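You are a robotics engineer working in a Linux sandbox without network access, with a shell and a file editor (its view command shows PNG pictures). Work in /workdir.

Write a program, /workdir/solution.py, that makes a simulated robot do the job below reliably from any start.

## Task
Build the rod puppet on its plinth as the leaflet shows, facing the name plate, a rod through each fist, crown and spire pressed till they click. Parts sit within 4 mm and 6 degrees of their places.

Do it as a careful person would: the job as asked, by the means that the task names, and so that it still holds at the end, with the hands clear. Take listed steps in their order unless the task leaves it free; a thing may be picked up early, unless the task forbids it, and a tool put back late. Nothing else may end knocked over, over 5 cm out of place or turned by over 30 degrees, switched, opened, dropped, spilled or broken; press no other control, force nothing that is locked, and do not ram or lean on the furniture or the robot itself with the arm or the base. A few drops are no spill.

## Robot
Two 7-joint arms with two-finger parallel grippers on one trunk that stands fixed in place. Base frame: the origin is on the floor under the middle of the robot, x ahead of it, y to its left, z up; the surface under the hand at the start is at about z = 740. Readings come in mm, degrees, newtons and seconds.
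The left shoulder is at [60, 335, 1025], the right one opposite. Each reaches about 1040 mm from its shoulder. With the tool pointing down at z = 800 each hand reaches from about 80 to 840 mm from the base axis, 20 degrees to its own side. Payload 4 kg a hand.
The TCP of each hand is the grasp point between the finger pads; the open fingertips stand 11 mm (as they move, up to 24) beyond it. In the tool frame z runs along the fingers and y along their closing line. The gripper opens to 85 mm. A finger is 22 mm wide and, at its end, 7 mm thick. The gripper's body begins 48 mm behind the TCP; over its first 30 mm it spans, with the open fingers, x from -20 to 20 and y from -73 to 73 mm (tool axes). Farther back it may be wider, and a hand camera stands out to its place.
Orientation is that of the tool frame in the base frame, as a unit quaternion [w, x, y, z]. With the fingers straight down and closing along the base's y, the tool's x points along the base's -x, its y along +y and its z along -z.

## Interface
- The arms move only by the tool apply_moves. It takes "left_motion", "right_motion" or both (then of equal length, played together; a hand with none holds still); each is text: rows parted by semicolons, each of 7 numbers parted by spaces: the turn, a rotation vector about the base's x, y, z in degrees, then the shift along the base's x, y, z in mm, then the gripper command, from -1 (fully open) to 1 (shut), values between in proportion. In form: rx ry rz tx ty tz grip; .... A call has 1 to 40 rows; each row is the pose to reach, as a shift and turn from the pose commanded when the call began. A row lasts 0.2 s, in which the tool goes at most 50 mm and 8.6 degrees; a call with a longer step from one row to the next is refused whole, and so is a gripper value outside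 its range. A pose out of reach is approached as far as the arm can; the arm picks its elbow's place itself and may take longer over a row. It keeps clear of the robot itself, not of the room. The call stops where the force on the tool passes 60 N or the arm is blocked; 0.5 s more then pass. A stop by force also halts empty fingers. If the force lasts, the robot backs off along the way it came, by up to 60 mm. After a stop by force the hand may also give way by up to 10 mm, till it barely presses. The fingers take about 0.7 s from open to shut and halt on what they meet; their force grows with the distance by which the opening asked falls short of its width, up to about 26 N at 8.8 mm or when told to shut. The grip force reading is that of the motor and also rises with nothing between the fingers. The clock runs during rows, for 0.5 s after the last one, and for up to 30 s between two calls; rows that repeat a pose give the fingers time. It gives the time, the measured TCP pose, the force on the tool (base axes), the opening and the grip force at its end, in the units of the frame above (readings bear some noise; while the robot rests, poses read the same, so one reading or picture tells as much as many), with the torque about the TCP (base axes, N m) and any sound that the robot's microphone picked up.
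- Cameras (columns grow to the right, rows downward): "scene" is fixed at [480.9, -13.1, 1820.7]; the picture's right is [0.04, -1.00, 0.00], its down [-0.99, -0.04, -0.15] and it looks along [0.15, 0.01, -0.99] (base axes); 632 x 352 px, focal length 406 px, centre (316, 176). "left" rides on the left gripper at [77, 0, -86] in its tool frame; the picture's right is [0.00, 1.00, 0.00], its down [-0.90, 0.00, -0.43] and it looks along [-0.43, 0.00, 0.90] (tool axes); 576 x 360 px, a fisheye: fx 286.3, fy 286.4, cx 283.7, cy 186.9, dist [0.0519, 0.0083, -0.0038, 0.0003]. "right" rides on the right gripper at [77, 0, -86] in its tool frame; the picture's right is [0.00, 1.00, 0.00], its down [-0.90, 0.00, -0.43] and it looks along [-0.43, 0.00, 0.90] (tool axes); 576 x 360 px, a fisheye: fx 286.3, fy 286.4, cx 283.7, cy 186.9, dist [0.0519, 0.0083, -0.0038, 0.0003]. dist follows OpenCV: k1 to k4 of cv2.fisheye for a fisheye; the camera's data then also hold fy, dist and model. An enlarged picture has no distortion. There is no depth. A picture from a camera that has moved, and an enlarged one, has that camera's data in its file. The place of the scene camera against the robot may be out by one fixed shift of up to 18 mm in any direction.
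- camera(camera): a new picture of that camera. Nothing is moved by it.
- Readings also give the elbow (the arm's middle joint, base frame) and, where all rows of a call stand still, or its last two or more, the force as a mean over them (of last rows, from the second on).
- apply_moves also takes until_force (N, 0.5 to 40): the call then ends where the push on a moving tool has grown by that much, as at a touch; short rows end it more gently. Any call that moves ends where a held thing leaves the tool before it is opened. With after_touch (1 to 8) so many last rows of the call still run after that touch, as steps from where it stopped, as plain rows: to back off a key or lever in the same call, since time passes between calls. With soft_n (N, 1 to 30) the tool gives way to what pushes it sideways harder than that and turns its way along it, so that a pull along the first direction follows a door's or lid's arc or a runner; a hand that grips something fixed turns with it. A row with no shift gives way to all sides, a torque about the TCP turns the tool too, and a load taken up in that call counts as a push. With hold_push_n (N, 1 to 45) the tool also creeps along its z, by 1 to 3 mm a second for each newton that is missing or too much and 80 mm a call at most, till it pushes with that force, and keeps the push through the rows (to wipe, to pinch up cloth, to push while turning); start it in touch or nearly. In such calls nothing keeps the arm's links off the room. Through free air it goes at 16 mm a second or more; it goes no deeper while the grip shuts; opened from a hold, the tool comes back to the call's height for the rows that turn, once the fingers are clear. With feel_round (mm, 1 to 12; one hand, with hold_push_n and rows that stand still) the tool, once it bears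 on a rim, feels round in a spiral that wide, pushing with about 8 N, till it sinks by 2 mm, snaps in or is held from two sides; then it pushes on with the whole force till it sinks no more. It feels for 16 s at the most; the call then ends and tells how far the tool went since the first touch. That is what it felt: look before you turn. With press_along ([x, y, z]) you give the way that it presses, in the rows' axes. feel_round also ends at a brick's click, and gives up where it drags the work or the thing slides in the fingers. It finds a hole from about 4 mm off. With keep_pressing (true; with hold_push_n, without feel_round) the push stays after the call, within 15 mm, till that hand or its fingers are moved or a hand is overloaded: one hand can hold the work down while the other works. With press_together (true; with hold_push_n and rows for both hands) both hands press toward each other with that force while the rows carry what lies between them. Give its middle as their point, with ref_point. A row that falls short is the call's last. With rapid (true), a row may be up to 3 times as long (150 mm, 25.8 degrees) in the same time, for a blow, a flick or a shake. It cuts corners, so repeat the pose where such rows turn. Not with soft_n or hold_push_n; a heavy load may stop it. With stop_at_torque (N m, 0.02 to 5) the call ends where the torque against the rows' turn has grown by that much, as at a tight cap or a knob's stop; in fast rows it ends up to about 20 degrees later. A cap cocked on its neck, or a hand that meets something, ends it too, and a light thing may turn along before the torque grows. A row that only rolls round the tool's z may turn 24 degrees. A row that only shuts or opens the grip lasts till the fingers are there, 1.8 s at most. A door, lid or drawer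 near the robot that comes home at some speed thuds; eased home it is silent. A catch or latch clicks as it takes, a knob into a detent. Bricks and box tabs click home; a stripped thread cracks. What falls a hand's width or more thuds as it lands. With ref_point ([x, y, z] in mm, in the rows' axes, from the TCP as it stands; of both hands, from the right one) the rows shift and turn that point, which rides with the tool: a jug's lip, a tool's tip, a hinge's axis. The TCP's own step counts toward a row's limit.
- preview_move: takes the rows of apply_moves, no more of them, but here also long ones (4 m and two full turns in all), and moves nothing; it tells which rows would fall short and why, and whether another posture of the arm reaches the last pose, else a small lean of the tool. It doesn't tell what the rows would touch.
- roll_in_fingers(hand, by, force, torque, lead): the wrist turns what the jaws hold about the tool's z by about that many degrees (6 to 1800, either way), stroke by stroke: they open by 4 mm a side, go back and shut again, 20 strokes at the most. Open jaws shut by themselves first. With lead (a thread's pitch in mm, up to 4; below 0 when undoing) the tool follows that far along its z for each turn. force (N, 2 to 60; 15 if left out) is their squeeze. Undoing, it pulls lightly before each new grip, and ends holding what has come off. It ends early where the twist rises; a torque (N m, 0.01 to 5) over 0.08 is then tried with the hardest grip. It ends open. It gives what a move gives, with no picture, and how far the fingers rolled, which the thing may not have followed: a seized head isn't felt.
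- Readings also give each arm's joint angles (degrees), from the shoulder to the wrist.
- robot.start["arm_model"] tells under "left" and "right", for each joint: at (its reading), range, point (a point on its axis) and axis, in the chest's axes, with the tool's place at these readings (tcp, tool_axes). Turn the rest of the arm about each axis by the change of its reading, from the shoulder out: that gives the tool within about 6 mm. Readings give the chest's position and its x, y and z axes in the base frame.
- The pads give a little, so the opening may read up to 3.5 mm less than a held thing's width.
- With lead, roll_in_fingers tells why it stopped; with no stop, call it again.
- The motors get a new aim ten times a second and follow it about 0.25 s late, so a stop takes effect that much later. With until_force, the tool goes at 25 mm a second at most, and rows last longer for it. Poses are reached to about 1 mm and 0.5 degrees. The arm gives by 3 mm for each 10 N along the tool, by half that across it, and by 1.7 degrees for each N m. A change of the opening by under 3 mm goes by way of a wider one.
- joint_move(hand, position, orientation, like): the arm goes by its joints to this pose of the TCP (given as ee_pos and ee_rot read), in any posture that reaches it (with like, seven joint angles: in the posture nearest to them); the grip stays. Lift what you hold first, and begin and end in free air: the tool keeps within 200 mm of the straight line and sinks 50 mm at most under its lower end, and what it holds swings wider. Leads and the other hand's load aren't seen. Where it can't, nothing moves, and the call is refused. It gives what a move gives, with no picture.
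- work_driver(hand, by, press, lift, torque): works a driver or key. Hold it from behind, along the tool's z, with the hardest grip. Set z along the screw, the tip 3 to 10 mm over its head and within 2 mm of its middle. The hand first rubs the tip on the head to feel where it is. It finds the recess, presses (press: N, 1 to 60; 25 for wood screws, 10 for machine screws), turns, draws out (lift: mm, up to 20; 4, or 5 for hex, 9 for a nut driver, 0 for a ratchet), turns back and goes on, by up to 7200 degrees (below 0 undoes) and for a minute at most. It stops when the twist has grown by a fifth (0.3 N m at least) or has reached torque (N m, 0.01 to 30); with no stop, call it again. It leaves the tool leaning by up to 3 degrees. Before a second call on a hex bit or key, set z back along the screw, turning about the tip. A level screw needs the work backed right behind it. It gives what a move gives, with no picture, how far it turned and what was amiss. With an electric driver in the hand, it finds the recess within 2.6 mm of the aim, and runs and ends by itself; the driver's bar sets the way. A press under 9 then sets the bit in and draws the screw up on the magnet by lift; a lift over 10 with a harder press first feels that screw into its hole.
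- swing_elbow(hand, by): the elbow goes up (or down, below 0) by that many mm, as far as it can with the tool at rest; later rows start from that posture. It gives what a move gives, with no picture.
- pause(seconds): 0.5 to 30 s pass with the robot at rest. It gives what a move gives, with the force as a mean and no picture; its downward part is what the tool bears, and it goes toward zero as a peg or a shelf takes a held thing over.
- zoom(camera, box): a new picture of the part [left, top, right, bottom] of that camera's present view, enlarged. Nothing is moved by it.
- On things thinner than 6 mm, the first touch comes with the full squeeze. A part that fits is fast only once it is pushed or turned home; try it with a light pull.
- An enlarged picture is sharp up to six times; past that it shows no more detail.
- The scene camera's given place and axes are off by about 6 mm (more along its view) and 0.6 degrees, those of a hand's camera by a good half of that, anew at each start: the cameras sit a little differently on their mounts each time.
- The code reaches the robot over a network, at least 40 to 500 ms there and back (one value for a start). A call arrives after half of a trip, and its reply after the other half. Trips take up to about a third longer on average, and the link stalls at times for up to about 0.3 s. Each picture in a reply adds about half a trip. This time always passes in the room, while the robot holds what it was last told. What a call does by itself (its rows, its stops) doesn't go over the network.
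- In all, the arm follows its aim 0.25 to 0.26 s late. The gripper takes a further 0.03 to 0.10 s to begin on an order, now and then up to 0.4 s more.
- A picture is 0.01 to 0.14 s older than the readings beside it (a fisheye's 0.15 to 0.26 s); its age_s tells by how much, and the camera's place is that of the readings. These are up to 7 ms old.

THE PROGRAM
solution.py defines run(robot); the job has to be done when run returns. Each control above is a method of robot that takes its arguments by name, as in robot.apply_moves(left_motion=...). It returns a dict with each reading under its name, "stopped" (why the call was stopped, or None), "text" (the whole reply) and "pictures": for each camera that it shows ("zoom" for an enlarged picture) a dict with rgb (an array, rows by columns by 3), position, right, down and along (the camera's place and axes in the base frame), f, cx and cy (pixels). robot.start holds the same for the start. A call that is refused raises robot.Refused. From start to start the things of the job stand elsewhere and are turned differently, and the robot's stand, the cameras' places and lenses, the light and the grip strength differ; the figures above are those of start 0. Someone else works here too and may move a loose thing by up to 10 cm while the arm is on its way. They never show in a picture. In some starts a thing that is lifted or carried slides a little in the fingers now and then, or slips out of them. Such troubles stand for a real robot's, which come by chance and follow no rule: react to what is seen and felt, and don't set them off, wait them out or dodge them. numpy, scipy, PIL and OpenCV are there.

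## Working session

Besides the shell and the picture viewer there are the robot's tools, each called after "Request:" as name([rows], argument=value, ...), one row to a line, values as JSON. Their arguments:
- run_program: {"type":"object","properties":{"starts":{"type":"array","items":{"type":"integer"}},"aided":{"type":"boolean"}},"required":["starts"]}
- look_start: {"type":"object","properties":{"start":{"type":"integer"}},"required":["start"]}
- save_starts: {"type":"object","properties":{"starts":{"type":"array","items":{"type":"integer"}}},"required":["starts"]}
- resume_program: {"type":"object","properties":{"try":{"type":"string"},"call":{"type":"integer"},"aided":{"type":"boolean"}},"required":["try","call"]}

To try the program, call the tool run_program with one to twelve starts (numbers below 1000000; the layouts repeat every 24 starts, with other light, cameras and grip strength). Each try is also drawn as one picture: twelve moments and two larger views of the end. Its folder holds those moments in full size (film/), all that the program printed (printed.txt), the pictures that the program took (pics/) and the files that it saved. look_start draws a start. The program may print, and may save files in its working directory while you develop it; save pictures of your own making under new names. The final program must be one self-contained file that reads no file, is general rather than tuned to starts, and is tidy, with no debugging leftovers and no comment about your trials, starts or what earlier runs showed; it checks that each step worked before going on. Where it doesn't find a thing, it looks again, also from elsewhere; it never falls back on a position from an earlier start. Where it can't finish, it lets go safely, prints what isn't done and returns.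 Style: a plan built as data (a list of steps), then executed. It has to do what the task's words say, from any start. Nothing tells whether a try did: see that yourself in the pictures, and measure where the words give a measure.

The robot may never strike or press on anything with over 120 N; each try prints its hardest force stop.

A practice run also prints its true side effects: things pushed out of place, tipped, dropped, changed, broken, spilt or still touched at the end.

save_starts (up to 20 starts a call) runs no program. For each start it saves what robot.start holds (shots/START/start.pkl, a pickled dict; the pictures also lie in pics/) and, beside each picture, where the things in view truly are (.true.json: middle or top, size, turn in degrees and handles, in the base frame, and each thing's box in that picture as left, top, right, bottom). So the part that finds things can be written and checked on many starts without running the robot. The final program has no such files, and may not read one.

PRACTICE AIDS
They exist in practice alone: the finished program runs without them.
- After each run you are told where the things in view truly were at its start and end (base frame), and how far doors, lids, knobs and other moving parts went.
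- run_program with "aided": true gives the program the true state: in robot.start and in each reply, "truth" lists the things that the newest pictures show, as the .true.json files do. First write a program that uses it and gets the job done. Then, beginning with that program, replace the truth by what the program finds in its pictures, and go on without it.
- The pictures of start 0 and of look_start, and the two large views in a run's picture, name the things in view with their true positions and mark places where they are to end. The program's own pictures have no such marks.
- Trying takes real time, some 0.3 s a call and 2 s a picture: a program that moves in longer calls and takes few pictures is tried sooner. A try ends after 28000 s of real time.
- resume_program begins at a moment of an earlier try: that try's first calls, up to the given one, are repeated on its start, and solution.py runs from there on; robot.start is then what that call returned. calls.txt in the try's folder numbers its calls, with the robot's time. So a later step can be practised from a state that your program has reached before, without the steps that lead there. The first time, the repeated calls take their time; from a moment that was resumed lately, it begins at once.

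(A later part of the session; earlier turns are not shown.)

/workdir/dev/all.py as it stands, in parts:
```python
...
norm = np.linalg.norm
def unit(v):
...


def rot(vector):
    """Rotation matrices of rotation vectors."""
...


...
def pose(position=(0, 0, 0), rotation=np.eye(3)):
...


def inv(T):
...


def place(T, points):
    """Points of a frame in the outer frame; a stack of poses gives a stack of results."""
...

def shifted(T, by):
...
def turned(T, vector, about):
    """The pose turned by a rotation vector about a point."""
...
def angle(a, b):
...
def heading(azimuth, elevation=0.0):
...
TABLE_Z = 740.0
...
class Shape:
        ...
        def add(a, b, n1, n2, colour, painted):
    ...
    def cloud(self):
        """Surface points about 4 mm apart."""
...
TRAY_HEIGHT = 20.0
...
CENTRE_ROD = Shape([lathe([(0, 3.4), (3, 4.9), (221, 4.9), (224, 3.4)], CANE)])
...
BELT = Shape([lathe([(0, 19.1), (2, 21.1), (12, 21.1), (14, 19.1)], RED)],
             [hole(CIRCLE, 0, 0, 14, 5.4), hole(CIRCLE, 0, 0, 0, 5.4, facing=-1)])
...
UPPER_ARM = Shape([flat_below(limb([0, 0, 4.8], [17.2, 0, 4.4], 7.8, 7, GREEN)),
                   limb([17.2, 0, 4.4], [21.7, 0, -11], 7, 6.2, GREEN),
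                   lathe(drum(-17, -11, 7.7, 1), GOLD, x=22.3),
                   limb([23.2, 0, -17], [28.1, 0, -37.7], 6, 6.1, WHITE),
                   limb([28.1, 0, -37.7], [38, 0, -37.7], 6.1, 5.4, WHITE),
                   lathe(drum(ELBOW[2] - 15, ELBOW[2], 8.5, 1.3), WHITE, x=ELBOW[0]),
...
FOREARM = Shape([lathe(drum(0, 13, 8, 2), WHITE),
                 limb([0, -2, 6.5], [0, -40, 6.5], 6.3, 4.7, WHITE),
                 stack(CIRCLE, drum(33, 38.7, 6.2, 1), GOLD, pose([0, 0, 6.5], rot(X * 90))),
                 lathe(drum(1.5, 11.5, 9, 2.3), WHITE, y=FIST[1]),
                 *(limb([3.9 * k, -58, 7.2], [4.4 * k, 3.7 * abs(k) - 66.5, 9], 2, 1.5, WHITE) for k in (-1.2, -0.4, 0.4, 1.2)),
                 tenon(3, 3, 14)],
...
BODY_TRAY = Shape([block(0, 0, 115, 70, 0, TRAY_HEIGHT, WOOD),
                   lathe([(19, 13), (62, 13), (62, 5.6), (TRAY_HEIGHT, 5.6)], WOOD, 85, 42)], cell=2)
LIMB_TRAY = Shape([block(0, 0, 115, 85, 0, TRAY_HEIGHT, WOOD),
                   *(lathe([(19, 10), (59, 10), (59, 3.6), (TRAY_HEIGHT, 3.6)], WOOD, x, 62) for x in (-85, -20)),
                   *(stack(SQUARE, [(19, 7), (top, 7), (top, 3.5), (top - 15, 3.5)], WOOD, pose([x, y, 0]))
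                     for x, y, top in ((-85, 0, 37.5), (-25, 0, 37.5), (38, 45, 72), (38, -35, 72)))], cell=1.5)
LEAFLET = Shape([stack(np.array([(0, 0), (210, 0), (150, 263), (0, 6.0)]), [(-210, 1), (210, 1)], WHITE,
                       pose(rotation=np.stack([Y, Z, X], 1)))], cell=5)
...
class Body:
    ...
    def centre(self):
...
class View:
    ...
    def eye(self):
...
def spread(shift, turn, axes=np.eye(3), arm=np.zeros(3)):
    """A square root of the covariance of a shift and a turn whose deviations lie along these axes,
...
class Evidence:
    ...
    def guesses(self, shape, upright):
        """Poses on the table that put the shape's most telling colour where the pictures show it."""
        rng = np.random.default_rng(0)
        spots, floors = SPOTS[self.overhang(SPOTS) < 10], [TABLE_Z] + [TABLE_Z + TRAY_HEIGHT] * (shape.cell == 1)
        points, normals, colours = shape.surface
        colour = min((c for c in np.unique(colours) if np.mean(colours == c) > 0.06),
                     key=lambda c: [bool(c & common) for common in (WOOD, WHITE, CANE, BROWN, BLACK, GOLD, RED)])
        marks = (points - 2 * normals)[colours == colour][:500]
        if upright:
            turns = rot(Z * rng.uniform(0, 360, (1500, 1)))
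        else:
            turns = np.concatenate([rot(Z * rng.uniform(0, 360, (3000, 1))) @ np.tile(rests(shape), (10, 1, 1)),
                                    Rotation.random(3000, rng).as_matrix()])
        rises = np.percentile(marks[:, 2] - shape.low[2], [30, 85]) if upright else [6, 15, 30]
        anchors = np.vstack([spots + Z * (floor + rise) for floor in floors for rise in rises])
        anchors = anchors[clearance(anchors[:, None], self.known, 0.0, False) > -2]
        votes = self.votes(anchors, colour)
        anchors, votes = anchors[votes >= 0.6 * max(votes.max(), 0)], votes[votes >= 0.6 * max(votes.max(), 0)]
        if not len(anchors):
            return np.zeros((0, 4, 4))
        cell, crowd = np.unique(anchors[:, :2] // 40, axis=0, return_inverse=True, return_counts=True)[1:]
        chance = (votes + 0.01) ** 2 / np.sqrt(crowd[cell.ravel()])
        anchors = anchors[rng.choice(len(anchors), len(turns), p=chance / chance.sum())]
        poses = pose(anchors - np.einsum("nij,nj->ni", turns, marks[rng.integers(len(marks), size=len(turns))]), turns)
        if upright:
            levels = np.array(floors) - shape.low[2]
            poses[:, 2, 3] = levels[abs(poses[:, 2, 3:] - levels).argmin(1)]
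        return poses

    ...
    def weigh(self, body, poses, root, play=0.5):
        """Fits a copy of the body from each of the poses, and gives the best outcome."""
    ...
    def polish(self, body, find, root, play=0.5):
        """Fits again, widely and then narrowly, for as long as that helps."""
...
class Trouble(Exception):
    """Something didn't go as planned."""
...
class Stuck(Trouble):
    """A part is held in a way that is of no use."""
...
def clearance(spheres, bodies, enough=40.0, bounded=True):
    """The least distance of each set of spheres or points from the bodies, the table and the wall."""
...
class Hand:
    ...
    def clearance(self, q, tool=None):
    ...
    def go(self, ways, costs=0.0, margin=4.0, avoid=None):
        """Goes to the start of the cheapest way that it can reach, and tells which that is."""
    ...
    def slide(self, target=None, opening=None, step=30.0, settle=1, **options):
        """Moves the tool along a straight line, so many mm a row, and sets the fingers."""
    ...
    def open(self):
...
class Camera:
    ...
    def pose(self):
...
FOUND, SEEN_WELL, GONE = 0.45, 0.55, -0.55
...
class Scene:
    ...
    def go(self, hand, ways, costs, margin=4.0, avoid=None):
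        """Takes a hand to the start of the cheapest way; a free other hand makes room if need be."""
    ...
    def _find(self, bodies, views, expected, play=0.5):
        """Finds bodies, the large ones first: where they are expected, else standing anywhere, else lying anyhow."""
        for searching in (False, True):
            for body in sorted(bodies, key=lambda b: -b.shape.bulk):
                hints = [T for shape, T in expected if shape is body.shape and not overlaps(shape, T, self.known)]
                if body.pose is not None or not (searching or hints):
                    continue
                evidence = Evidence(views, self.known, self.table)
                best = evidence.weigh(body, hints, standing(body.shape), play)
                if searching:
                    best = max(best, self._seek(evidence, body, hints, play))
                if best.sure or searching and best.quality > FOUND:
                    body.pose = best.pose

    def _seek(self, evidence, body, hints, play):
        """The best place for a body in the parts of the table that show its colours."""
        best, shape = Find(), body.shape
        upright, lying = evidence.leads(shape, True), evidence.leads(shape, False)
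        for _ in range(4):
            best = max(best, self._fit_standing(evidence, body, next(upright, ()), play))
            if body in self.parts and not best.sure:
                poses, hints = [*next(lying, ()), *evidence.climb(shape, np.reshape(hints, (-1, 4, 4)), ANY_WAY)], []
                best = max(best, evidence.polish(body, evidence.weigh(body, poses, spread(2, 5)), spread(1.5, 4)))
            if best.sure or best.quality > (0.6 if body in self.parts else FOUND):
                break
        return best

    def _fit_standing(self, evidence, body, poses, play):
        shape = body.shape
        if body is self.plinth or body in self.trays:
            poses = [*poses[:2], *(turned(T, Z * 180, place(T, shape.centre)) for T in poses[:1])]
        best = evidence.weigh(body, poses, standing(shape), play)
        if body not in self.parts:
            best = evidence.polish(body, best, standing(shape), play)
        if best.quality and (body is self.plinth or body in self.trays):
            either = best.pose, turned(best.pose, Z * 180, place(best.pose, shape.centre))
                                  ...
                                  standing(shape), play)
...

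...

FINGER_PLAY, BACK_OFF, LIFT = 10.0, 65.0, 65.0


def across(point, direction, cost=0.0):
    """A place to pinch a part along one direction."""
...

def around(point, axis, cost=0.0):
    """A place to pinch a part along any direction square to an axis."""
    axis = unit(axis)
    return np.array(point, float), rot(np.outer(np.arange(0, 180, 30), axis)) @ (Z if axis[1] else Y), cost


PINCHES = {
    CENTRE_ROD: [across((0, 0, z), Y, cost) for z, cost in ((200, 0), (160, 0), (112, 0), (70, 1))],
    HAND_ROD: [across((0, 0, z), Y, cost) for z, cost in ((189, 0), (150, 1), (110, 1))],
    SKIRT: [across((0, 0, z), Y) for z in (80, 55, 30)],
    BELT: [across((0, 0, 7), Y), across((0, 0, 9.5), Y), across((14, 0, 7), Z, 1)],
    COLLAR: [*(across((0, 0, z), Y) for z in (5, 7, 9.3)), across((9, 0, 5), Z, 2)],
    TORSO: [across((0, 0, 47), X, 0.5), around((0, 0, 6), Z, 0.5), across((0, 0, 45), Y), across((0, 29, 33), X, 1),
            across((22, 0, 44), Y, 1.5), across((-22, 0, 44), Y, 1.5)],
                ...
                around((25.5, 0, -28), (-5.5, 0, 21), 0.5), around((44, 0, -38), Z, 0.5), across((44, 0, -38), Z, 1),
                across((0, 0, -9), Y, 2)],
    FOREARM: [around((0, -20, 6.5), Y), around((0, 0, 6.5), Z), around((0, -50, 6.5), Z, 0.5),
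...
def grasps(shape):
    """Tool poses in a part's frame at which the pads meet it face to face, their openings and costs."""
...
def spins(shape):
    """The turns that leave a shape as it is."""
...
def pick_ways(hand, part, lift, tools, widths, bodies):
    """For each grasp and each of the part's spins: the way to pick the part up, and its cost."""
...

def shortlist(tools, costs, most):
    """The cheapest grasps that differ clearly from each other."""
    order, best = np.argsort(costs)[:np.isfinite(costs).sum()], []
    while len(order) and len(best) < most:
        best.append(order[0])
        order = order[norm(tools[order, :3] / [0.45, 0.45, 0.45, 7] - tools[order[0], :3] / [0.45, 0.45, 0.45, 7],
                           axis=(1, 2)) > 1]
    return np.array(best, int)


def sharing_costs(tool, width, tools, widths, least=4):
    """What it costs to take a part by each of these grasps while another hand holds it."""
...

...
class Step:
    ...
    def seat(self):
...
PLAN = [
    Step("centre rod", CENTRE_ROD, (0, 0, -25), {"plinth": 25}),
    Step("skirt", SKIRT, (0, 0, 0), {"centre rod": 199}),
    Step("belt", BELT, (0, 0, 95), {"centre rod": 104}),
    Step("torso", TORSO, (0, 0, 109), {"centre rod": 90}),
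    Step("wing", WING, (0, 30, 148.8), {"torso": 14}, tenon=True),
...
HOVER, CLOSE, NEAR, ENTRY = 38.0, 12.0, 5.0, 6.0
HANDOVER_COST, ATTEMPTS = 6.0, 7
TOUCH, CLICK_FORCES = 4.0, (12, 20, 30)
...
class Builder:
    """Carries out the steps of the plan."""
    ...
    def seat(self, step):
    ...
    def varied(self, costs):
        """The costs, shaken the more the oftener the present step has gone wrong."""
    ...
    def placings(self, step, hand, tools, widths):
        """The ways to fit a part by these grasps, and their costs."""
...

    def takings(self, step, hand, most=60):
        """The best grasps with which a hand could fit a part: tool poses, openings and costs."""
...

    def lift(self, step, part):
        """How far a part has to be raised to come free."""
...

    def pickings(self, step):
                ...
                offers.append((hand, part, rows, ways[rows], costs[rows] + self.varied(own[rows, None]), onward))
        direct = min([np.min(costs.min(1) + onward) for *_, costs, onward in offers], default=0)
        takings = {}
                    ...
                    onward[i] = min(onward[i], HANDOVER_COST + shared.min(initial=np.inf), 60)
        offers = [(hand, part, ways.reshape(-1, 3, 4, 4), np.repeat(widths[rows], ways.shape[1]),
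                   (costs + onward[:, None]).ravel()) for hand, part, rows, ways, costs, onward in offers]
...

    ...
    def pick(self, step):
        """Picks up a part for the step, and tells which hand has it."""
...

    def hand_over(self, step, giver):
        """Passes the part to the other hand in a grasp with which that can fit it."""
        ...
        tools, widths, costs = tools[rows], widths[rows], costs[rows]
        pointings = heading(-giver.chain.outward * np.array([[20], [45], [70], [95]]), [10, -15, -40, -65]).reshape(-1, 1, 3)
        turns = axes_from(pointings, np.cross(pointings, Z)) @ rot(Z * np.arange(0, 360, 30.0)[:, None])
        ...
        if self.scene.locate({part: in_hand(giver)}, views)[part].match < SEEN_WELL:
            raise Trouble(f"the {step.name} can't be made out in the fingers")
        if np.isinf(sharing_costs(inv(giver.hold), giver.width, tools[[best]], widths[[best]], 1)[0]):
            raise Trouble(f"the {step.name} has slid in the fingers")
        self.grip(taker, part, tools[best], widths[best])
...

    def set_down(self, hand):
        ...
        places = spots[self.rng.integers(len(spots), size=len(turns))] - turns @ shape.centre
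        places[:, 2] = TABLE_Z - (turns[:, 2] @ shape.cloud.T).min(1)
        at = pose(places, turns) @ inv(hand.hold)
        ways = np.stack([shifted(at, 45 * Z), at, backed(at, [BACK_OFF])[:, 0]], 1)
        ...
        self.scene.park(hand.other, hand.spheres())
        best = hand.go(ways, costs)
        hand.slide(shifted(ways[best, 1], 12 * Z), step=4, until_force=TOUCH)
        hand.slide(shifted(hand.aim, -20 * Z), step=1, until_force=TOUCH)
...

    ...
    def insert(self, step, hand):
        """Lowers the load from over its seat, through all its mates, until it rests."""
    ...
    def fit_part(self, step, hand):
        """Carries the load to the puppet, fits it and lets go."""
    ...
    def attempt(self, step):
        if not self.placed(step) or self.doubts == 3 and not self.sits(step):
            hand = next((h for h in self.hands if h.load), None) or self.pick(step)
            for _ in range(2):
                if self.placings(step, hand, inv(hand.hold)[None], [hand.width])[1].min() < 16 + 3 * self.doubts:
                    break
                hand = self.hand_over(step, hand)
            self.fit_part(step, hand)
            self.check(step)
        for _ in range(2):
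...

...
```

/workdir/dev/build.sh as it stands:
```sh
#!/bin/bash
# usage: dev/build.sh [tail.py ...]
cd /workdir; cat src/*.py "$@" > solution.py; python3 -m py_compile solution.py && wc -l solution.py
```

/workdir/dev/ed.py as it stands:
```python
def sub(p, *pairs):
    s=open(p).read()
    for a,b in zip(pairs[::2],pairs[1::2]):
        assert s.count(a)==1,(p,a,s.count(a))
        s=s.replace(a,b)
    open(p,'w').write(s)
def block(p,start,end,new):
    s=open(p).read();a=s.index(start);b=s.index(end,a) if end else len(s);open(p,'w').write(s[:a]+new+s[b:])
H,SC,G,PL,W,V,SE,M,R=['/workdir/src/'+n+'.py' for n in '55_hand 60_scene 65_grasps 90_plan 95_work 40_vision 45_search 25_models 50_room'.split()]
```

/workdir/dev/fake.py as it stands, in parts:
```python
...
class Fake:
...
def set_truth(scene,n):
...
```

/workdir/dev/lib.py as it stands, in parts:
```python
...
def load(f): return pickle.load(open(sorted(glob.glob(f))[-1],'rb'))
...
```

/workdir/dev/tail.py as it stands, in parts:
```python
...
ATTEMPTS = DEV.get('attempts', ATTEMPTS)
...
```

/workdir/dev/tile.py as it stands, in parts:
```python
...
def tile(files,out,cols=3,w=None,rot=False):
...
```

Request:
run_program(starts=[62,63,64,66,67,69,70], aided=true)

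```text
start 62: the program ran to its end; ended at 202 s after 86 calls; force stops 0; side effects: none; picture: runs/024_start62/film.png
truly, at the start (base frame, mm): puppet plinth middle [687.0, -113.0, 755.0], turned -93.0 degrees; centre rod middle [789.0, 65.0, 872.0], turned -115.0 degrees; carved skirt middle [597.0, 222.0, 787.0], turned 124.0 degrees; carved belt middle [542.0, 33.0, 747.0], turned -34.0 degrees; painted torso middle [787.0, 226.0, 790.0], turned -115.0 degrees; gilt back wing middle [852.0, 201.0, 799.0], turned -115.0 degrees; gilt collar middle [868.0, 3.0, 746.0], turned 51.0 degrees; white-faced head middle [730.0, 136.0, 793.0], turned -115.0 degrees; upper arm middle [690.0, -459.0, 768.0], turned -169.0 degrees; forearm middle [556.0, -333.0, 776.0], turned -70.0 degrees; hand rod middle [642.0, -302.0, 860.0], turned -70.0 degrees; upper arm middle [603.0, -507.0, 768.0], turned 173.0 degrees; forearm middle [577.0, -389.0, 776.0], turned -70.0 degrees; hand rod middle [664.0, -363.0, 860.0], turned -70.0 degrees; gilt crown middle [483.0, -239.0, 760.0], turned -95.0 degrees; crown spire middle [472.0, -144.0, 756.0], turned 150.0 degrees
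truly, at the end (base frame, mm): puppet plinth middle [687.0, -113.0, 755.0], turned -93.0 degrees; centre rod middle [789.0, 65.0, 872.0], turned -115.0 degrees; carved skirt middle [597.0, 222.0, 787.0], turned 124.0 degrees; carved belt middle [542.0, 33.0, 747.0], turned -34.0 degrees; painted torso middle [787.0, 226.0, 790.0], turned -115.0 degrees; gilt back wing middle [852.0, 201.0, 799.0], turned -115.0 degrees; gilt collar middle [868.0, 3.0, 746.0], turned 51.0 degrees; white-faced head middle [730.0, 136.0, 793.0], turned -115.0 degrees; upper arm middle [690.0, -459.0, 768.0], turned -169.0 degrees; forearm middle [556.0, -333.0, 776.0], turned -70.0 degrees; hand rod middle [642.0, -302.0, 860.0], turned -70.0 degrees; upper arm middle [603.0, -507.0, 768.0], turned 173.0 degrees; forearm middle [577.0, -389.0, 776.0], turned -70.0 degrees; hand rod middle [664.0, -363.0, 860.0], turned -70.0 degrees; gilt crown middle [483.0, -239.0, 760.0], turned -95.0 degrees; crown spire middle [472.0, -144.0, 756.0], turned 150.0 degrees
surveyed

start 63: the program ran to its end; ended at 220 s after 89 calls; force stops 0; side effects: none; picture: runs/024_start63/film.png
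truly, at the start (base frame, mm): puppet plinth middle [568.0, -139.0, 755.0], turned -48.0 degrees; centre rod middle [817.0, 23.0, 872.0], turned -100.0 degrees; carved skirt middle [542.0, 78.0, 787.0], turned 55.0 degrees; carved belt middle [584.0, 197.0, 747.0], turned -100.0 degrees; painted torso middle [775.0, 178.0, 790.0], turned -100.0 degrees; gilt back wing middle [844.0, 171.0, 799.0], turned -100.0 degrees; gilt collar middle [733.0, 310.0, 746.0], turned 130.0 degrees; white-faced head middle [742.0, 77.0, 793.0], turned -100.0 degrees; upper arm middle [682.0, -478.0, 768.0], turned -21.0 degrees; forearm middle [657.0, -315.0, 776.0], turned -98.0 degrees; hand rod middle [747.0, -328.0, 860.0], turned -98.0 degrees; upper arm middle [589.0, -487.0, 767.0], turned 23.0 degrees; forearm middle [649.0, -375.0, 776.0], turned -98.0 degrees; hand rod middle [738.0, -393.0, 860.0], turned -98.0 degrees; gilt crown middle [532.0, -278.0, 760.0], turned -77.0 degrees; crown spire middle [488.0, -224.0, 756.0], turned 17.0 degrees
truly, at the end (base frame, mm): puppet plinth middle [568.0, -139.0, 755.0], turned -48.0 degrees; centre rod middle [817.0, 23.0, 872.0], turned -100.0 degrees; carved skirt middle [542.0, 78.0, 787.0], turned 55.0 degrees; carved belt middle [584.0, 197.0, 747.0], turned -100.0 degrees; painted torso middle [775.0, 178.0, 790.0], turned -100.0 degrees; gilt back wing middle [844.0, 171.0, 799.0], turned -100.0 degrees; gilt collar middle [733.0, 310.0, 746.0], turned 130.0 degrees; white-faced head middle [742.0, 77.0, 793.0], turned -100.0 degrees; upper arm middle [682.0, -478.0, 768.0], turned -21.0 degrees; forearm middle [657.0, -315.0, 776.0], turned -98.0 degrees; hand rod middle [747.0, -328.0, 860.0], turned -98.0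 degrees; upper arm middle [589.0, -487.0, 767.0], turned 23.0 degrees; forearm middle [649.0, -375.0, 776.0], turned -98.0 degrees; hand rod middle [738.0, -393.0, 860.0], turned -98.0 degrees; gilt crown middle [532.0, -278.0, 760.0], turned -77.0 degrees; crown spire middle [488.0, -224.0, 756.0], turned 17.0 degrees
surveyed

start 64: the program ran to its end; ended at 224 s after 81 calls; force stops 0; side effects: none; picture: runs/024_start64/film.png
truly, at the start (base frame, mm): puppet plinth middle [702.0, -124.0, 755.0], turned -99.0 degrees; centre rod middle [803.0, 50.0, 872.0], turned -105.0 degrees; carved skirt middle [577.0, 63.0, 787.0], turned -84.0 degrees; carved belt middle [585.0, 239.0, 747.0], turned -111.0 degrees; painted torso middle [774.0, 208.0, 790.0], turned -105.0 degrees; gilt back wing middle [842.0, 195.0, 799.0], turned -105.0 degrees; gilt collar middle [677.0, 256.0, 746.0], turned 115.0 degrees; white-faced head middle [732.0, 111.0, 793.0], turned -105.0 degrees; upper arm middle [666.0, -513.0, 768.0], turned -51.0 degrees; forearm middle [636.0, -352.0, 776.0], turned -106.0 degrees; hand rod middle [724.0, -377.0, 860.0], turned -106.0 degrees; upper arm middle [591.0, -490.0, 795.0], turned -106.0 degrees; forearm middle [619.0, -410.0, 776.0], turned -106.0 degrees; hand rod middle [705.0, -440.0, 860.0], turned -106.0 degrees; gilt crown middle [517.0, -10.0, 760.0], turned 149.0 degrees; crown spire middle [471.0, -256.0, 756.0], turned 163.0 degrees
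truly, at the end (base frame, mm): puppet plinth middle [702.0, -124.0, 755.0], turned -99.0 degrees; centre rod middle [803.0, 50.0, 872.0], turned -105.0 degrees; carved skirt middle [577.0, 63.0, 787.0], turned -84.0 degrees; carved belt middle [585.0, 239.0, 747.0], turned -111.0 degrees; painted torso middle [774.0, 208.0, 790.0], turned -105.0 degrees; gilt back wing middle [842.0, 195.0, 799.0], turned -105.0 degrees; gilt collar middle [677.0, 256.0, 746.0], turned 115.0 degrees; white-faced head middle [732.0, 111.0, 793.0], turned -105.0 degrees; upper arm middle [666.0, -513.0, 768.0], turned -51.0 degrees; forearm middle [636.0, -352.0, 776.0], turned -106.0 degrees; hand rod middle [724.0, -377.0, 860.0], turned -106.0 degrees; upper arm middle [591.0, -490.0, 795.0], turned -106.0 degrees; forearm middle [619.0, -410.0, 776.0], turned -106.0 degrees; hand rod middle [705.0, -440.0, 860.0], turned -106.0 degrees; gilt crown middle [517.0, -10.0, 760.0], turned 149.0 degrees; crown spire middle [471.0, -256.0, 756.0], turned 163.0 degrees
surveyed

start 66: the program ran to its end; ended at 218 s after 89 calls; force stops 0; side effects: none; picture: runs/024_start66/film.png
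truly, at the start (base frame, mm): puppet plinth middle [695.0, -54.0, 755.0], turned -111.0 degrees; centre rod middle [746.0, 160.0, 872.0], turned -113.0 degrees; carved skirt middle [504.0, -122.0, 787.0], turned -75.0 degrees; carved belt middle [628.0, 101.0, 747.0], turned -138.0 degrees; painted torso middle [739.0, 320.0, 790.0], turned -113.0 degrees; gilt back wing middle [805.0, 298.0, 799.0], turned -113.0 degrees; gilt collar middle [647.0, 401.0, 746.0], turned 2.0 degrees; white-faced head middle [684.0, 229.0, 793.0], turned -113.0 degrees; upper arm middle [710.0, -400.0, 795.0], turned -114.0 degrees; forearm middle [700.0, -238.0, 776.0], turned -114.0 degrees; hand rod middle [784.0, -274.0, 860.0], turned -114.0 degrees; upper arm middle [619.0, -383.0, 768.0], turned 125.0 degrees; forearm middle [676.0, -293.0, 776.0], turned -114.0 degrees; hand rod middle [758.0, -334.0, 860.0], turned -114.0 degrees; gilt crown middle [514.0, -251.0, 760.0], turned 84.0 degrees; crown spire middle [498.0, -384.0, 756.0], turned -155.0 degrees
truly, at the end (base frame, mm): puppet plinth middle [695.0, -54.0, 755.0], turned -111.0 degrees; centre rod middle [746.0, 160.0, 872.0], turned -113.0 degrees; carved skirt middle [504.0, -122.0, 787.0], turned -75.0 degrees; carved belt middle [628.0, 101.0, 747.0], turned -138.0 degrees; painted torso middle [739.0, 320.0, 790.0], turned -113.0 degrees; gilt back wing middle [805.0, 298.0, 799.0], turned -113.0 degrees; gilt collar middle [647.0, 401.0, 746.0], turned 2.0 degrees; white-faced head middle [684.0, 229.0, 793.0], turned -113.0 degrees; upper arm middle [710.0, -400.0, 795.0], turned -114.0 degrees; forearm middle [700.0, -238.0, 776.0], turned -114.0 degrees; hand rod middle [784.0, -274.0, 860.0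], turned -114.0 degrees; upper arm middle [619.0, -383.0, 768.0], turned 125.0 degrees; forearm middle [676.0, -293.0, 776.0], turned -114.0 degrees; hand rod middle [758.0, -334.0, 860.0], turned -114.0 degrees; gilt crown middle [514.0, -251.0, 760.0], turned 84.0 degrees; crown spire middle [498.0, -384.0, 756.0], turned -155.0 degrees
surveyed

start 67: the program ran to its end; ended at 221 s after 87 calls; force stops 0; side effects: none; picture: runs/024_start67/film.png
truly, at the start (base frame, mm): puppet plinth middle [702.0, -53.0, 755.0], turned -99.0 degrees; centre rod middle [845.0, 162.0, 872.0], turned -91.0 degrees; carved skirt middle [633.0, 137.0, 787.0], turned 9.0 degrees; carved belt middle [541.0, 40.0, 747.0], turned 7.0 degrees; painted torso middle [778.0, 308.0, 790.0], turned -91.0 degrees; gilt back wing middle [847.0, 312.0, 799.0], turned -91.0 degrees; gilt collar middle [563.0, 250.0, 746.0], turned 111.0 degrees; white-faced head middle [761.0, 204.0, 793.0], turned -91.0 degrees; upper arm middle [685.0, -370.0, 768.0], turned -78.0 degrees; forearm middle [641.0, -209.0, 776.0], turned -102.0 degrees; hand rod middle [730.0, -227.0, 860.0], turned -102.0 degrees; upper arm middle [594.0, -335.0, 768.0], turned -132.0 degrees; forearm middle [629.0, -268.0, 776.0], turned -102.0 degrees; hand rod middle [717.0, -291.0, 860.0], turned -102.0 degrees; gilt crown middle [521.0, -113.0, 760.0], turned -65.0 degrees; crown spire middle [494.0, -226.0, 756.0], turned -171.0 degrees
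truly, at the end (base frame, mm): puppet plinth middle [702.0, -53.0, 755.0], turned -99.0 degrees; centre rod middle [845.0, 162.0, 872.0], turned -91.0 degrees; carved skirt middle [633.0, 137.0, 787.0], turned 9.0 degrees; carved belt middle [541.0, 40.0, 747.0], turned 7.0 degrees; painted torso middle [778.0, 308.0, 790.0], turned -91.0 degrees; gilt back wing middle [847.0, 312.0, 799.0], turned -91.0 degrees; gilt collar middle [563.0, 250.0, 746.0], turned 111.0 degrees; white-faced head middle [761.0, 204.0, 793.0], turned -91.0 degrees; upper arm middle [685.0, -370.0, 768.0], turned -78.0 degrees; forearm middle [641.0, -209.0, 776.0], turned -102.0 degrees; hand rod middle [730.0, -227.0, 860.0], turned -102.0 degrees; upper arm middle [594.0, -335.0, 768.0], turned -132.0 degrees; forearm middle [629.0, -268.0, 776.0], turned -102.0 degrees; hand rod middle [717.0, -291.0, 860.0], turned -102.0 degrees; gilt crown middle [521.0, -113.0, 760.0], turned -65.0 degrees; crown spire middle [494.0, -226.0, 756.0], turned -171.0 degrees
surveyed

start 69: the program ran to its end; ended at 214 s after 87 calls; force stops 0; side effects: none; picture: runs/024_start69/film.png
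truly, at the start (base frame, mm): puppet plinth middle [702.0, -53.0, 755.0], turned -99.0 degrees; centre rod middle [857.0, 151.0, 872.0], turned -69.0 degrees; carved skirt middle [583.0, 145.0, 787.0], turned -149.0 degrees; carved belt middle [589.0, 287.0, 747.0], turned -135.0 degrees; painted torso middle [740.0, 261.0, 790.0], turned -69.0 degrees; gilt back wing middle [803.0, 291.0, 799.0], turned -69.0 degrees; gilt collar middle [691.0, 387.0, 746.0], turned 179.0 degrees; white-faced head middle [765.0, 158.0, 793.0], turned -69.0 degrees; upper arm middle [641.0, -454.0, 767.0], turned -5.0 degrees; forearm middle [693.0, -274.0, 776.0], turned -119.0 degrees; hand rod middle [772.0, -319.0, 860.0], turned -119.0 degrees; upper arm middle [617.0, -398.0, 795.0], turned -119.0 degrees; forearm middle [663.0, -327.0, 776.0], turned -119.0 degrees; hand rod middle [740.0, -375.0, 860.0], turned -119.0 degrees; gilt crown middle [505.0, -28.0, 760.0], turned 116.0 degrees; crown spire middle [487.0, -188.0, 756.0], turned 14.0 degrees
truly, at the end (base frame, mm): puppet plinth middle [702.0, -53.0, 755.0], turned -99.0 degrees; centre rod middle [857.0, 151.0, 872.0], turned -69.0 degrees; carved skirt middle [583.0, 145.0, 787.0], turned -149.0 degrees; carved belt middle [589.0, 287.0, 747.0], turned -135.0 degrees; painted torso middle [740.0, 261.0, 790.0], turned -69.0 degrees; gilt back wing middle [803.0, 291.0, 799.0], turned -69.0 degrees; gilt collar middle [691.0, 387.0, 746.0], turned 179.0 degrees; white-faced head middle [765.0, 158.0, 793.0], turned -69.0 degrees; upper arm middle [641.0, -454.0, 767.0], turned -5.0 degrees; forearm middle [693.0, -274.0, 776.0], turned -119.0 degrees; hand rod middle [772.0, -319.0, 860.0], turned -119.0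 degrees; upper arm middle [617.0, -398.0, 795.0], turned -119.0 degrees; forearm middle [663.0, -327.0, 776.0], turned -119.0 degrees; hand rod middle [740.0, -375.0, 860.0], turned -119.0 degrees; gilt crown middle [505.0, -28.0, 760.0], turned 116.0 degrees; crown spire middle [487.0, -188.0, 756.0], turned 14.0 degrees
surveyed

start 70: the program ran to its end; ended at 208 s after 83 calls; force stops 0; side effects: none; picture: runs/024_start70/film.png
truly, at the start (base frame, mm): puppet plinth middle [702.0, -124.0, 755.0], turned -99.0 degrees; centre rod middle [771.0, 48.0, 872.0], turned -120.0 degrees; carved skirt middle [547.0, 83.0, 787.0], turned -90.0 degrees; carved belt middle [603.0, 172.0, 747.0], turned -143.0 degrees; painted torso middle [784.0, 208.0, 790.0], turned -120.0 degrees; gilt back wing middle [846.0, 178.0, 799.0], turned -120.0 degrees; gilt collar middle [658.0, 241.0, 746.0], turned -61.0 degrees; white-faced head middle [718.0, 125.0, 793.0], turned -120.0 degrees; upper arm middle [708.0, -487.0, 760.0], turned -134.0 degrees; forearm middle [673.0, -321.0, 776.0], turned -125.0 degrees; hand rod middle [747.0, -373.0, 860.0], turned -125.0 degrees; upper arm middle [585.0, -436.0, 795.0], turned -125.0 degrees; forearm middle [638.0, -370.0, 776.0], turned -125.0 degrees; hand rod middle [710.0, -426.0, 860.0], turned -125.0 degrees; gilt crown middle [489.0, -321.0, 760.0], turned 176.0 degrees; crown spire middle [557.0, -250.0, 756.0], turned 140.0 degrees
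truly, at the end (base frame, mm): puppet plinth middle [702.0, -124.0, 755.0], turned -99.0 degrees; centre rod middle [771.0, 48.0, 872.0], turned -120.0 degrees; carved skirt middle [547.0, 83.0, 787.0], turned -90.0 degrees; carved belt middle [603.0, 172.0, 747.0], turned -143.0 degrees; painted torso middle [784.0, 208.0, 790.0], turned -120.0 degrees; gilt back wing middle [846.0, 178.0, 799.0], turned -120.0 degrees; gilt collar middle [658.0, 241.0, 746.0], turned -61.0 degrees; white-faced head middle [718.0, 125.0, 793.0], turned -120.0 degrees; upper arm middle [708.0, -487.0, 760.0], turned -134.0 degrees; forearm middle [673.0, -321.0, 776.0], turned -125.0 degrees; hand rod middle [747.0, -373.0, 860.0], turned -125.0 degrees; upper arm middle [585.0, -436.0, 795.0], turned -125.0 degrees; forearm middle [638.0, -370.0, 776.0], turned -125.0 degrees; hand rod middle [710.0, -426.0, 860.0], turned -125.0 degrees; gilt crown middle [489.0, -321.0, 760.0], turned 176.0 degrees; crown spire middle [557.0, -250.0, 756.0], turned 140.0 degrees
surveyed
```

```bash
cd /workdir; python3 dev/sve.py runs/024_start*; (timeout 500 python3 dev/replay.py 023_start52 > /tmp/r25.txt 2>&1 &) ; timeout 500 python3 dev/replay.py 023_start54; sleep 20; cat /tmp/r25.txt; python3 dev/arms.py 023_start52 visits.pkl "carved skirt"; cp dev/t.png dev/t2.png; python3 dev/arms.py 023_start54 visits.pkl "carved belt"; python3 -c "
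import cv2,numpy as np
cv2.imwrite('dev/t.png',np.vstack([cv2.imread('dev/t2.png'),cv2.imread('dev/t.png')]))"
```

```text
62; 14; [left upper arm e=2.1 tilt 91/90 yaw 173/173 low 761.8]; [right upper arm e=2.0 tilt 90/90 yaw -169/-169 low 761.8]
63; 15; [left upper arm e=3.0 tilt 87/86 yaw 23/23 low 760.3]; [right upper arm e=2.9 tilt 95/90 yaw -21/-21 low 759.8]; left forearm e=3.5 yaw -0
64; 16; [right upper arm e=1.5 tilt 90/90 yaw -51/-51 low 761.3]
66; 18; [right upper arm e=2.2 tilt 87/90 yaw 125/125 low 761.7]
67; 19; [left upper arm e=1.6 tilt 90/90 yaw -132/-132 low 760.9]; [right upper arm e=1.4 tilt 92/90 yaw -78/-78 low 760.7]
69; 21; [right upper arm e=0.6 tilt 87/87 yaw -5/-5 low 757.7]
70; 22; [right upper arm e=0.5 tilt 48/48 yaw -134/-134 low 740.7]
runs/023_start54 59s missing [] errors {'belt': 3}
  true , belt/s 0.67(0.71,0.60), belt/l 0.70(0.64,0.83), belt/l 0.69(0.71,0.65)
  false
runs/023_start52 73s missing [] errors {'skirt': 21}
  true 
  false, skirt/l 0.44(0.35,0.61) (602), skirt/l 0.39(0.32,0.53) (601), skirt/l 0.39(0.31,0.54) (601), skirt/s 0.54(0.45,0.72) (21), skirt/l 0.39(0.30,0.57) (717), skirt/l 0.39(0.30,0.57) (718), skirt/l 0.39(0.30,0.57) (718), skirt/l 0.35(0.26,0.54) (546), skirt/l 0.36(0.29,0.50) (545), skirt/l 0.35(0.28,0.49) (545)
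[534.0, 62.0, 787.0] 0 [np.float64(20.7)]
[518.0, 185.0, 747.0] 0 [np.float64(3.3)]
```

View /workdir/dev/t.png

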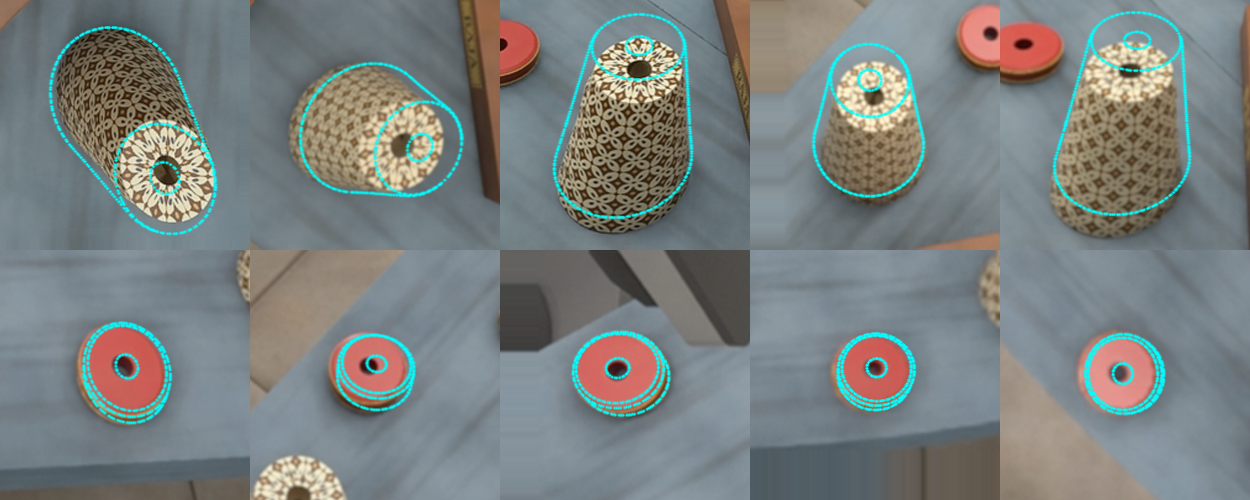

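```bash
cd /workdir; cat > /tmp/e4.py <<'EOF'
import sys; sys.path.insert(0,'/workdir/dev')
from ed import *
sub(SE,"""            levels = np.array(floors) - shape.low[2]
            poses[:, 2, 3] = levels[abs(poses[:, 2, 3:] - levels).argmin(1)]
""","""            below = poses[:, None, :3, 3] * [1, 1, 0] + Z * (TABLE_Z + TRAY_HEIGHT / 2)
            poses[:, 2, 3] = np.where(clearance(below, self.known, 0.0, False) < 0, floors[-1], TABLE_Z) - shape.low[2]
""")
sub(SC,"""                best = max(best, evidence.polish(body, evidence.weigh(body, poses, spread(2, 5)), spread(1.5, 4)))
""","""                fallen = evidence.polish(body, evidence.weigh(body, poses, spread(2, 5)), spread(1.5, 4))
                best = fallen if fallen.quality > best.quality + 0.04 else best
""","""        if body not in self.parts:
            best = evidence.polish""","""        if body not in self.parts or best.quality > FOUND:
            best = evidence.polish""","""                    body.pose = best.pose
""","""                    upended = body.shape in (BELT, CENTRE_ROD) and best.pose[2, 2] < 0
                    body.pose = best.pose @ turned(np.eye(4), X * 180 * upended, body.shape.centre)
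""")
sub(G,'''def around(point, axis, cost=0.0):
    """A place to pinch a part along any direction square to an axis."""
    axis = unit(axis)
    return np.array(point, float), rot(np.outer(np.arange(0, 180, 30), axis)) @ (Z if axis[1] else Y), cost
''','''def around(point, axis, cost=0.0):
    """A place to pinch a part along any direction square to an axis."""
    axis = unit(axis)
    return np.array(point, float), rot(np.outer(np.arange(0, 180, 30), axis)) @ (Z if axis[1] else Y), cost


def endwise(a, b, cost=0.0):
    """A place to pinch a part between two of its round ends."""
    return np.add(a, b) / 2, [unit(np.subtract(b, a))], cost


KNOTS = [(0, 0, 4.8), (17.2, 0, 4.4), (28.1, 0, -37.7), (46, 0, -39)]
''',"""                across((0, 0, -9), Y, 2)],""","""                across((0, 0, -9), Y, 2), *(endwise(a, b, 1.5) for a, b in itertools.combinations(KNOTS, 2))],""",
'''def shortlist(tools, costs, most):
    """The cheapest grasps that differ clearly from each other."""
    order, best = np.argsort(costs)[:np.isfinite(costs).sum()], []
    while len(order) and len(best) < most:
        best.append(order[0])
        order = order[norm(tools[order, :3] / [0.45, 0.45, 0.45, 7] - tools[order[0], :3] / [0.45, 0.45, 0.45, 7],
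                           axis=(1, 2)) > 1]
    return np.array(best, int)
''','''def shortlist(tools, costs, most, spacing=1.0):
    """The cheapest grasps that differ clearly from each other."""
    order, best = np.argsort(costs)[:np.isfinite(costs).sum()], []
    while len(order) and len(best) < most:
        best.append(order[0])
        order = order[norm((tools[order] - tools[order[0]])[:, :3] / [0.45, 0.45, 0.45, 7], axis=(1, 2)) > spacing]
    return np.array(best, int)
''',"def sharing_costs(tool, width, tools, widths, least=4):","def sharing_costs(tool, width, tools, widths, least=5):")
block(W,"    def takings(self, step, hand, most=60):","    def lift(",'''    def takings(self, step, hand, handovers):
        """The best grasps by which a hand could fit a part, or pass it on for so many more handovers:
        tool poses, openings and costs."""
        tools, widths, costs = grasps(step.shape)
        if not handovers:
            costs = costs + self.placings(step, hand, tools, widths)[1].min(1)
        turns = spins(step.shape)[::3]
        rows = shortlist(tools, costs, 60 // min(len(turns), 4), 2.2 if handovers else 1)
        tools, widths, costs = tools[rows], widths[rows], costs[rows]
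        if handovers:
            costs = costs + passing_costs(tools, widths, *self.takings(step, hand.other, handovers - 1))
        rows = np.repeat(np.flatnonzero(np.isfinite(costs)), len(turns))
        return np.tile(turns, (len(rows) // len(turns), 1, 1)) @ tools[rows], widths[rows], costs[rows]

''')
block(W,"        direct = min([np.min(costs.min(1)","        offers = [(hand, part, ways.reshape",'''        for handovers, hand in itertools.product(range(MOST_HANDOVERS), self.hands):
            best, takings = min([np.min(costs.min(1) + onward) for *_, costs, onward in offers], default=0), None
            for holder, _, rows, _, costs, onward in offers:
                if holder is hand and costs.min() + (handovers + 1) * (HANDOVER_COST + 3) + 4 * handovers < best:
                    takings, some = takings or self.takings(step, hand.other, handovers), shortlist(tools[rows], costs.min(1), 30)
                    onward[some] = np.minimum(onward[some], passing_costs(tools[rows[some]], widths[rows[some]], *takings))
''')
block(W,"    def hand_over(self, step, giver):","        pointings = heading(",'''    # Changing grasps

    def relay(self, step, hand):
        """Passes the load from hand to hand till it is held in a grasp that serves; tells which hand has it."""
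        for _ in range(MOST_HANDOVERS + 1):
            direct = self.placings(step, hand, inv(hand.hold)[None], [hand.width])[1].min()
            if direct < 16 + 3 * self.doubts:
                break
            for handovers in range(MOST_HANDOVERS):
                tools, widths, costs = self.takings(step, hand.other, handovers)
                costs = self.varied(costs + sharing_costs(inv(hand.hold), hand.width, tools, widths, 3))
                rows = np.argsort(costs)[:min(10, np.sum(costs + HANDOVER_COST < direct))]
                if len(rows) or np.isfinite(direct):
                    break
            else:
                raise Stuck(f"neither hand can fit the {step.name} as it is held")
            if not len(rows):
                break
            hand = self.hand_over(hand, tools[rows], widths[rows], costs[rows])
        return hand

    def hand_over(self, giver, tools, widths, costs):
        """Passes the load to the other hand, which takes it by one of these grasps."""
        taker, part = giver.other, giver.load
''')
sub(W,"""raise Trouble(f"the {step.name} can't be made out in the fingers")""","""raise Trouble(f"the {part.name} can't be made out in the fingers")""",
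"""raise Trouble(f"the {step.name} has slid in the fingers")""","""raise Trouble(f"the {part.name} has slid in the fingers")""",
"""            hand = next((h for h in self.hands if h.load), None) or self.pick(step)
            for _ in range(2):
                if self.placings(step, hand, inv(hand.hold)[None], [hand.width])[1].min() < 16 + 3 * self.doubts:
                    break
                hand = self.hand_over(step, hand)
            self.fit_part(step, hand)
""","""            hand = next((h for h in self.hands if h.load), None) or self.pick(step)
            self.fit_part(step, self.relay(step, hand))
""","HANDOVER_COST, ATTEMPTS = 6.0, 7","MOST_HANDOVERS, ATTEMPTS = 3, 7",
"""        places[:, 2] = TABLE_Z - (turns[:, 2] @ shape.cloud.T).min(1)
""","""        drops = self.rng.choice([0, 0, 10, 25], len(turns))
        places[:, 2] = TABLE_Z + drops - (turns[:, 2] @ shape.cloud.T).min(1)
""","        best = hand.go(ways, costs)\n        hand.slide(shifted(ways[best, 1], 12","        best = hand.go(ways, costs + drops / 2)\n        hand.slide(shifted(ways[best, 1], 12")
sub(G,"FINGER_PLAY, BACK_OFF, LIFT = 10.0, 65.0, 65.0","FINGER_PLAY, BACK_OFF, LIFT = 10.0, 65.0, 65.0\nHANDOVER_COST = 6.0")
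open(G,'a').write('''

def passing_costs(tools, widths, *takings):
    """What it costs to go on from each of these grasps by one of the other hand's takings."""
    return HANDOVER_COST + np.array([np.min(sharing_costs(tool, width, *takings[:2]) + takings[2], initial=np.inf)
                                     for tool, width in zip(tools, widths)])
''')
EOF
python3 /tmp/e4.py && dev/build.sh dev/tail.py
cat > dev/real.py <<'EOF'
# real surveyed scenes for every layout
from fake import *
REAL={0:'023_start48',4:'023_start52',6:'023_start54',7:'023_start55',10:'023_start58',12:'023_start60',13:'023_start61',14:'024_start62',15:'024_start63',16:'024_start64',18:'024_start66',19:'024_start67',21:'024_start69',22:'024_start70',
      1:'021_start25/visits2.pkl',3:'021_start27',5:'021_start29/visits2.pkl',20:'021_start44',17:'021_start41',9:'021_start33',2:'017_start2',8:'017_start8',11:'017_start11',23:'017_start23'}
def set_real(sc,n):
    set_truth(sc,n);f=REAL[n];A=load(f'runs/{f}' if 'pkl' in f else f'runs/{f}/visits.pkl')['after']
    for b in sc.things:
        if b.shape in (UPPER_ARM,LEAFLET,LIMB_TRAY,BODY_TRAY,FOREARM) and A[b.name] is not None: b.pose=A[b.name]
    d=f'runs/{f.split("/")[0]}'
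    for g in (f'{d}/scene1.pkl',f'{d}/state_01.pkl'):
        if os.path.exists(g): sc.table=load(g)['table'];break
def built_upto(b,k):
    for step in PLAN[:k]: p=b.bodies[step.name];p.pose=b.seat(step);b.scene.built.append(p)
EOF
cat > dev/t26.py <<'EOF'
from real import *
t=time.time();tools,widths,own=grasps(UPPER_ARM);print(len(tools),time.time()-t)
for n in map(int,sys.argv[1:]):
    robot=Fake(n);b=Builder(robot);sc=b.scene;set_real(sc,n);built_upto(b,6)
    for part in [p for p in sc.loose if p.shape is UPPER_ARM]:
        out=[]
        for h in sc.hands:
            c=pick_ways(h,part,65,tools,widths,sc.known)[1].min(1)+own;i=c.argmin()
            out.append(f'{h.side[0]} {np.isfinite(c).sum():3}'+(f' best {c[i]:.1f} own {own[i]:.1f} w{widths[i]:.0f} at{place(tools[i],[0,0,15]).round()}' if np.isfinite(c[i]) else ''))
        print(n,part.centre.round(),f'tilt {angle(part.pose[:3,2],Z):3.0f}',*out,sep=' | ')
EOF
(python3 dev/t26.py 0 1 3 4 5 6 7 10 12 13 > /tmp/a.txt 2>&1 &); python3 dev/t26.py 14 15 16 17 18 19 20 21 22; sleep 5; cat /tmp/a.txt
```

```text
2591 solution.py
1858 3.6139578819274902
14 | [ 602. -506.  770.] | tilt  91 | l   0 | r   0
14 | [ 690. -459.  770.] | tilt  90 | l   0 | r   2 best 4.5 own 2.3 w15 at[ 50.   3. -38.]
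15 | [ 588. -487.  770.] | tilt  87 | l   0 | r   8 best 4.5 own 2.3 w15 at[ 50.   3. -38.]
15 | [ 681. -478.  771.] | tilt  95 | l   0 | r   4 best 3.4 own 2.1 w27 at[-4.  3. -1.]
16 | [ 591. -489.  796.] | tilt   1 | l   0 | r  91 best 0.9 own 0.6 w15 at[ 22.   0. -16.]
16 | [ 666. -513.  769.] | tilt  90 | l   0 | r   1 best 4.4 own 2.3 w15 at[ 50.   3. -38.]
17 | [ 725. -407.  770.] | tilt  91 | l   0 | r   0
17 | [ 730. -469.  772.] | tilt 114 | l   0 | r   0
18 | [ 710. -400.  797.] | tilt   1 | l   0 | r  58 best 1.0 own 1.0 w15 at[ 26.   0. -22.]
18 | [ 619. -383.  770.] | tilt  87 | l   1 best 5.0 own 2.3 w15 at[ 44.   7. -38.] | r  10 best 3.8 own 2.3 w15 at[ 50.   3. -38.]
19 | [ 594. -334.  769.] | tilt  90 | l   0 | r   3 best 3.8 own 2.3 w15 at[ 50.   3. -38.]
19 | [ 686. -370.  769.] | tilt  92 | l   0 | r   0
20 | [ 729. -416.  796.] | tilt   1 | l   0 | r  46 best 1.1 own 1.0 w15 at[ 26.   0. -22.]
20 | [ 565. -433.  750.] | tilt  90 | l   1 best 4.8 own 2.1 w27 at[ 2. -7. -1.] | r  13 best 3.1 own 2.4 w15 at[ 50.  -3. -38.]
21 | [ 617. -398.  795.] | tilt   1 | l   0 | r 132 best 0.9 own 0.6 w15 at[ 22.   0. -16.]
21 | [ 641. -454.  767.] | tilt  87 | l   0 | r   4 best 4.5 own 2.3 w15 at[ 50.   3. -38.]
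22 | [ 585. -435.  795.] | tilt   1 | l   0 | r 120 best 0.9 own 0.6 w15 at[ 22.   0. -16.]
22 | [ 708. -487.  760.] | tilt  48 | l   0 | r   0
1858 3.5313525199890137
0 | [ 680. -445.  796.] | tilt   1 | l   0 | r  46 best 1.0 own 1.0 w15 at[ 26.   0. -22.]
0 | [ 614. -481.  769.] | tilt  89 | l   0 | r   0
1 | [ 597. -425.  769.] | tilt  90 | l   0 | r   0
1 | [ 590. -469.  761.] | tilt 135 | l   0 | r   0
3 | [ 730. -459.  766.] | tilt  84 | l   0 | r   2 best 5.1 own 2.3 w15 at[ 50.   3. -38.]
3 | [ 649. -423.  791.] | tilt   8 | l   0 | r  90 best 0.6 own 0.6 w15 at[ 22.   0. -16.]
4 | [ 732. -412.  797.] | tilt   1 | l   0 | r  51 best 1.1 own 1.0 w15 at[ 26.   0. -22.]
4 | [ 617. -390.  769.] | tilt  81 | l   0 | r   8 best 3.4 own 2.3 w15 at[ 50.   3. -38.]
5 | [ 706. -104.  916.] | tilt   3 | l   8 best 2.3 own 2.3 w15 at[ 48.  -6. -38.] | r 249 best 1.1 own 1.1 w17 at[ 43.   0. -40.]
5 | [ 692. -486.  750.] | tilt  91 | l   0 | r   4 best 3.2 own 2.4 w15 at[ 50.  -3. -38.]
6 | [ 694. -427.  796.] | tilt   1 | l   0 | r  46 best 1.0 own 1.0 w15 at[ 26.   0. -22.]
6 | [ 631. -416.  770.] | tilt  90 | l   0 | r   0
7 | [ 715. -450.  797.] | tilt   1 | l   0 | r  50 best 1.0 own 1.0 w15 at[ 26.   0. -22.]
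7 | [ 607. -472.  768.] | tilt  75 | l   4 best 2.5 own 1.9 w17 at[ 46.   0. -41.] | r 134 best 1.2 own 1.2 w17 at[ 42.   0. -39.]
10 | [ 632. -419.  796.] | tilt   1 | l   0 | r 124 best 1.0 own 1.0 w15 at[ 26.   0. -22.]
10 | [ 714. -468.  769.] | tilt  90 | l   0 | r   5 best 4.2 own 2.3 w15 at[ 50.   3. -38.]
12 | [ 696. -423.  797.] | tilt   1 | l   0 | r  45 best 1.0 own 1.0 w15 at[ 26.   0. -22.]
12 | [ 558. -451.  761.] | tilt 124 | l   0 | r   0
13 | [ 712. -381.  797.] | tilt   1 | l   0 | r  70 best 1.0 own 1.0 w15 at[ 26.   0. -22.]
13 | [ 573. -339.  762.] | tilt 119 | l   1 best 5.3 own 2.4 w15 at[ 44.  -7. -38.] | r   5 best 5.6 own 2.4 w15 at[ 44.  -7. -38.]
```

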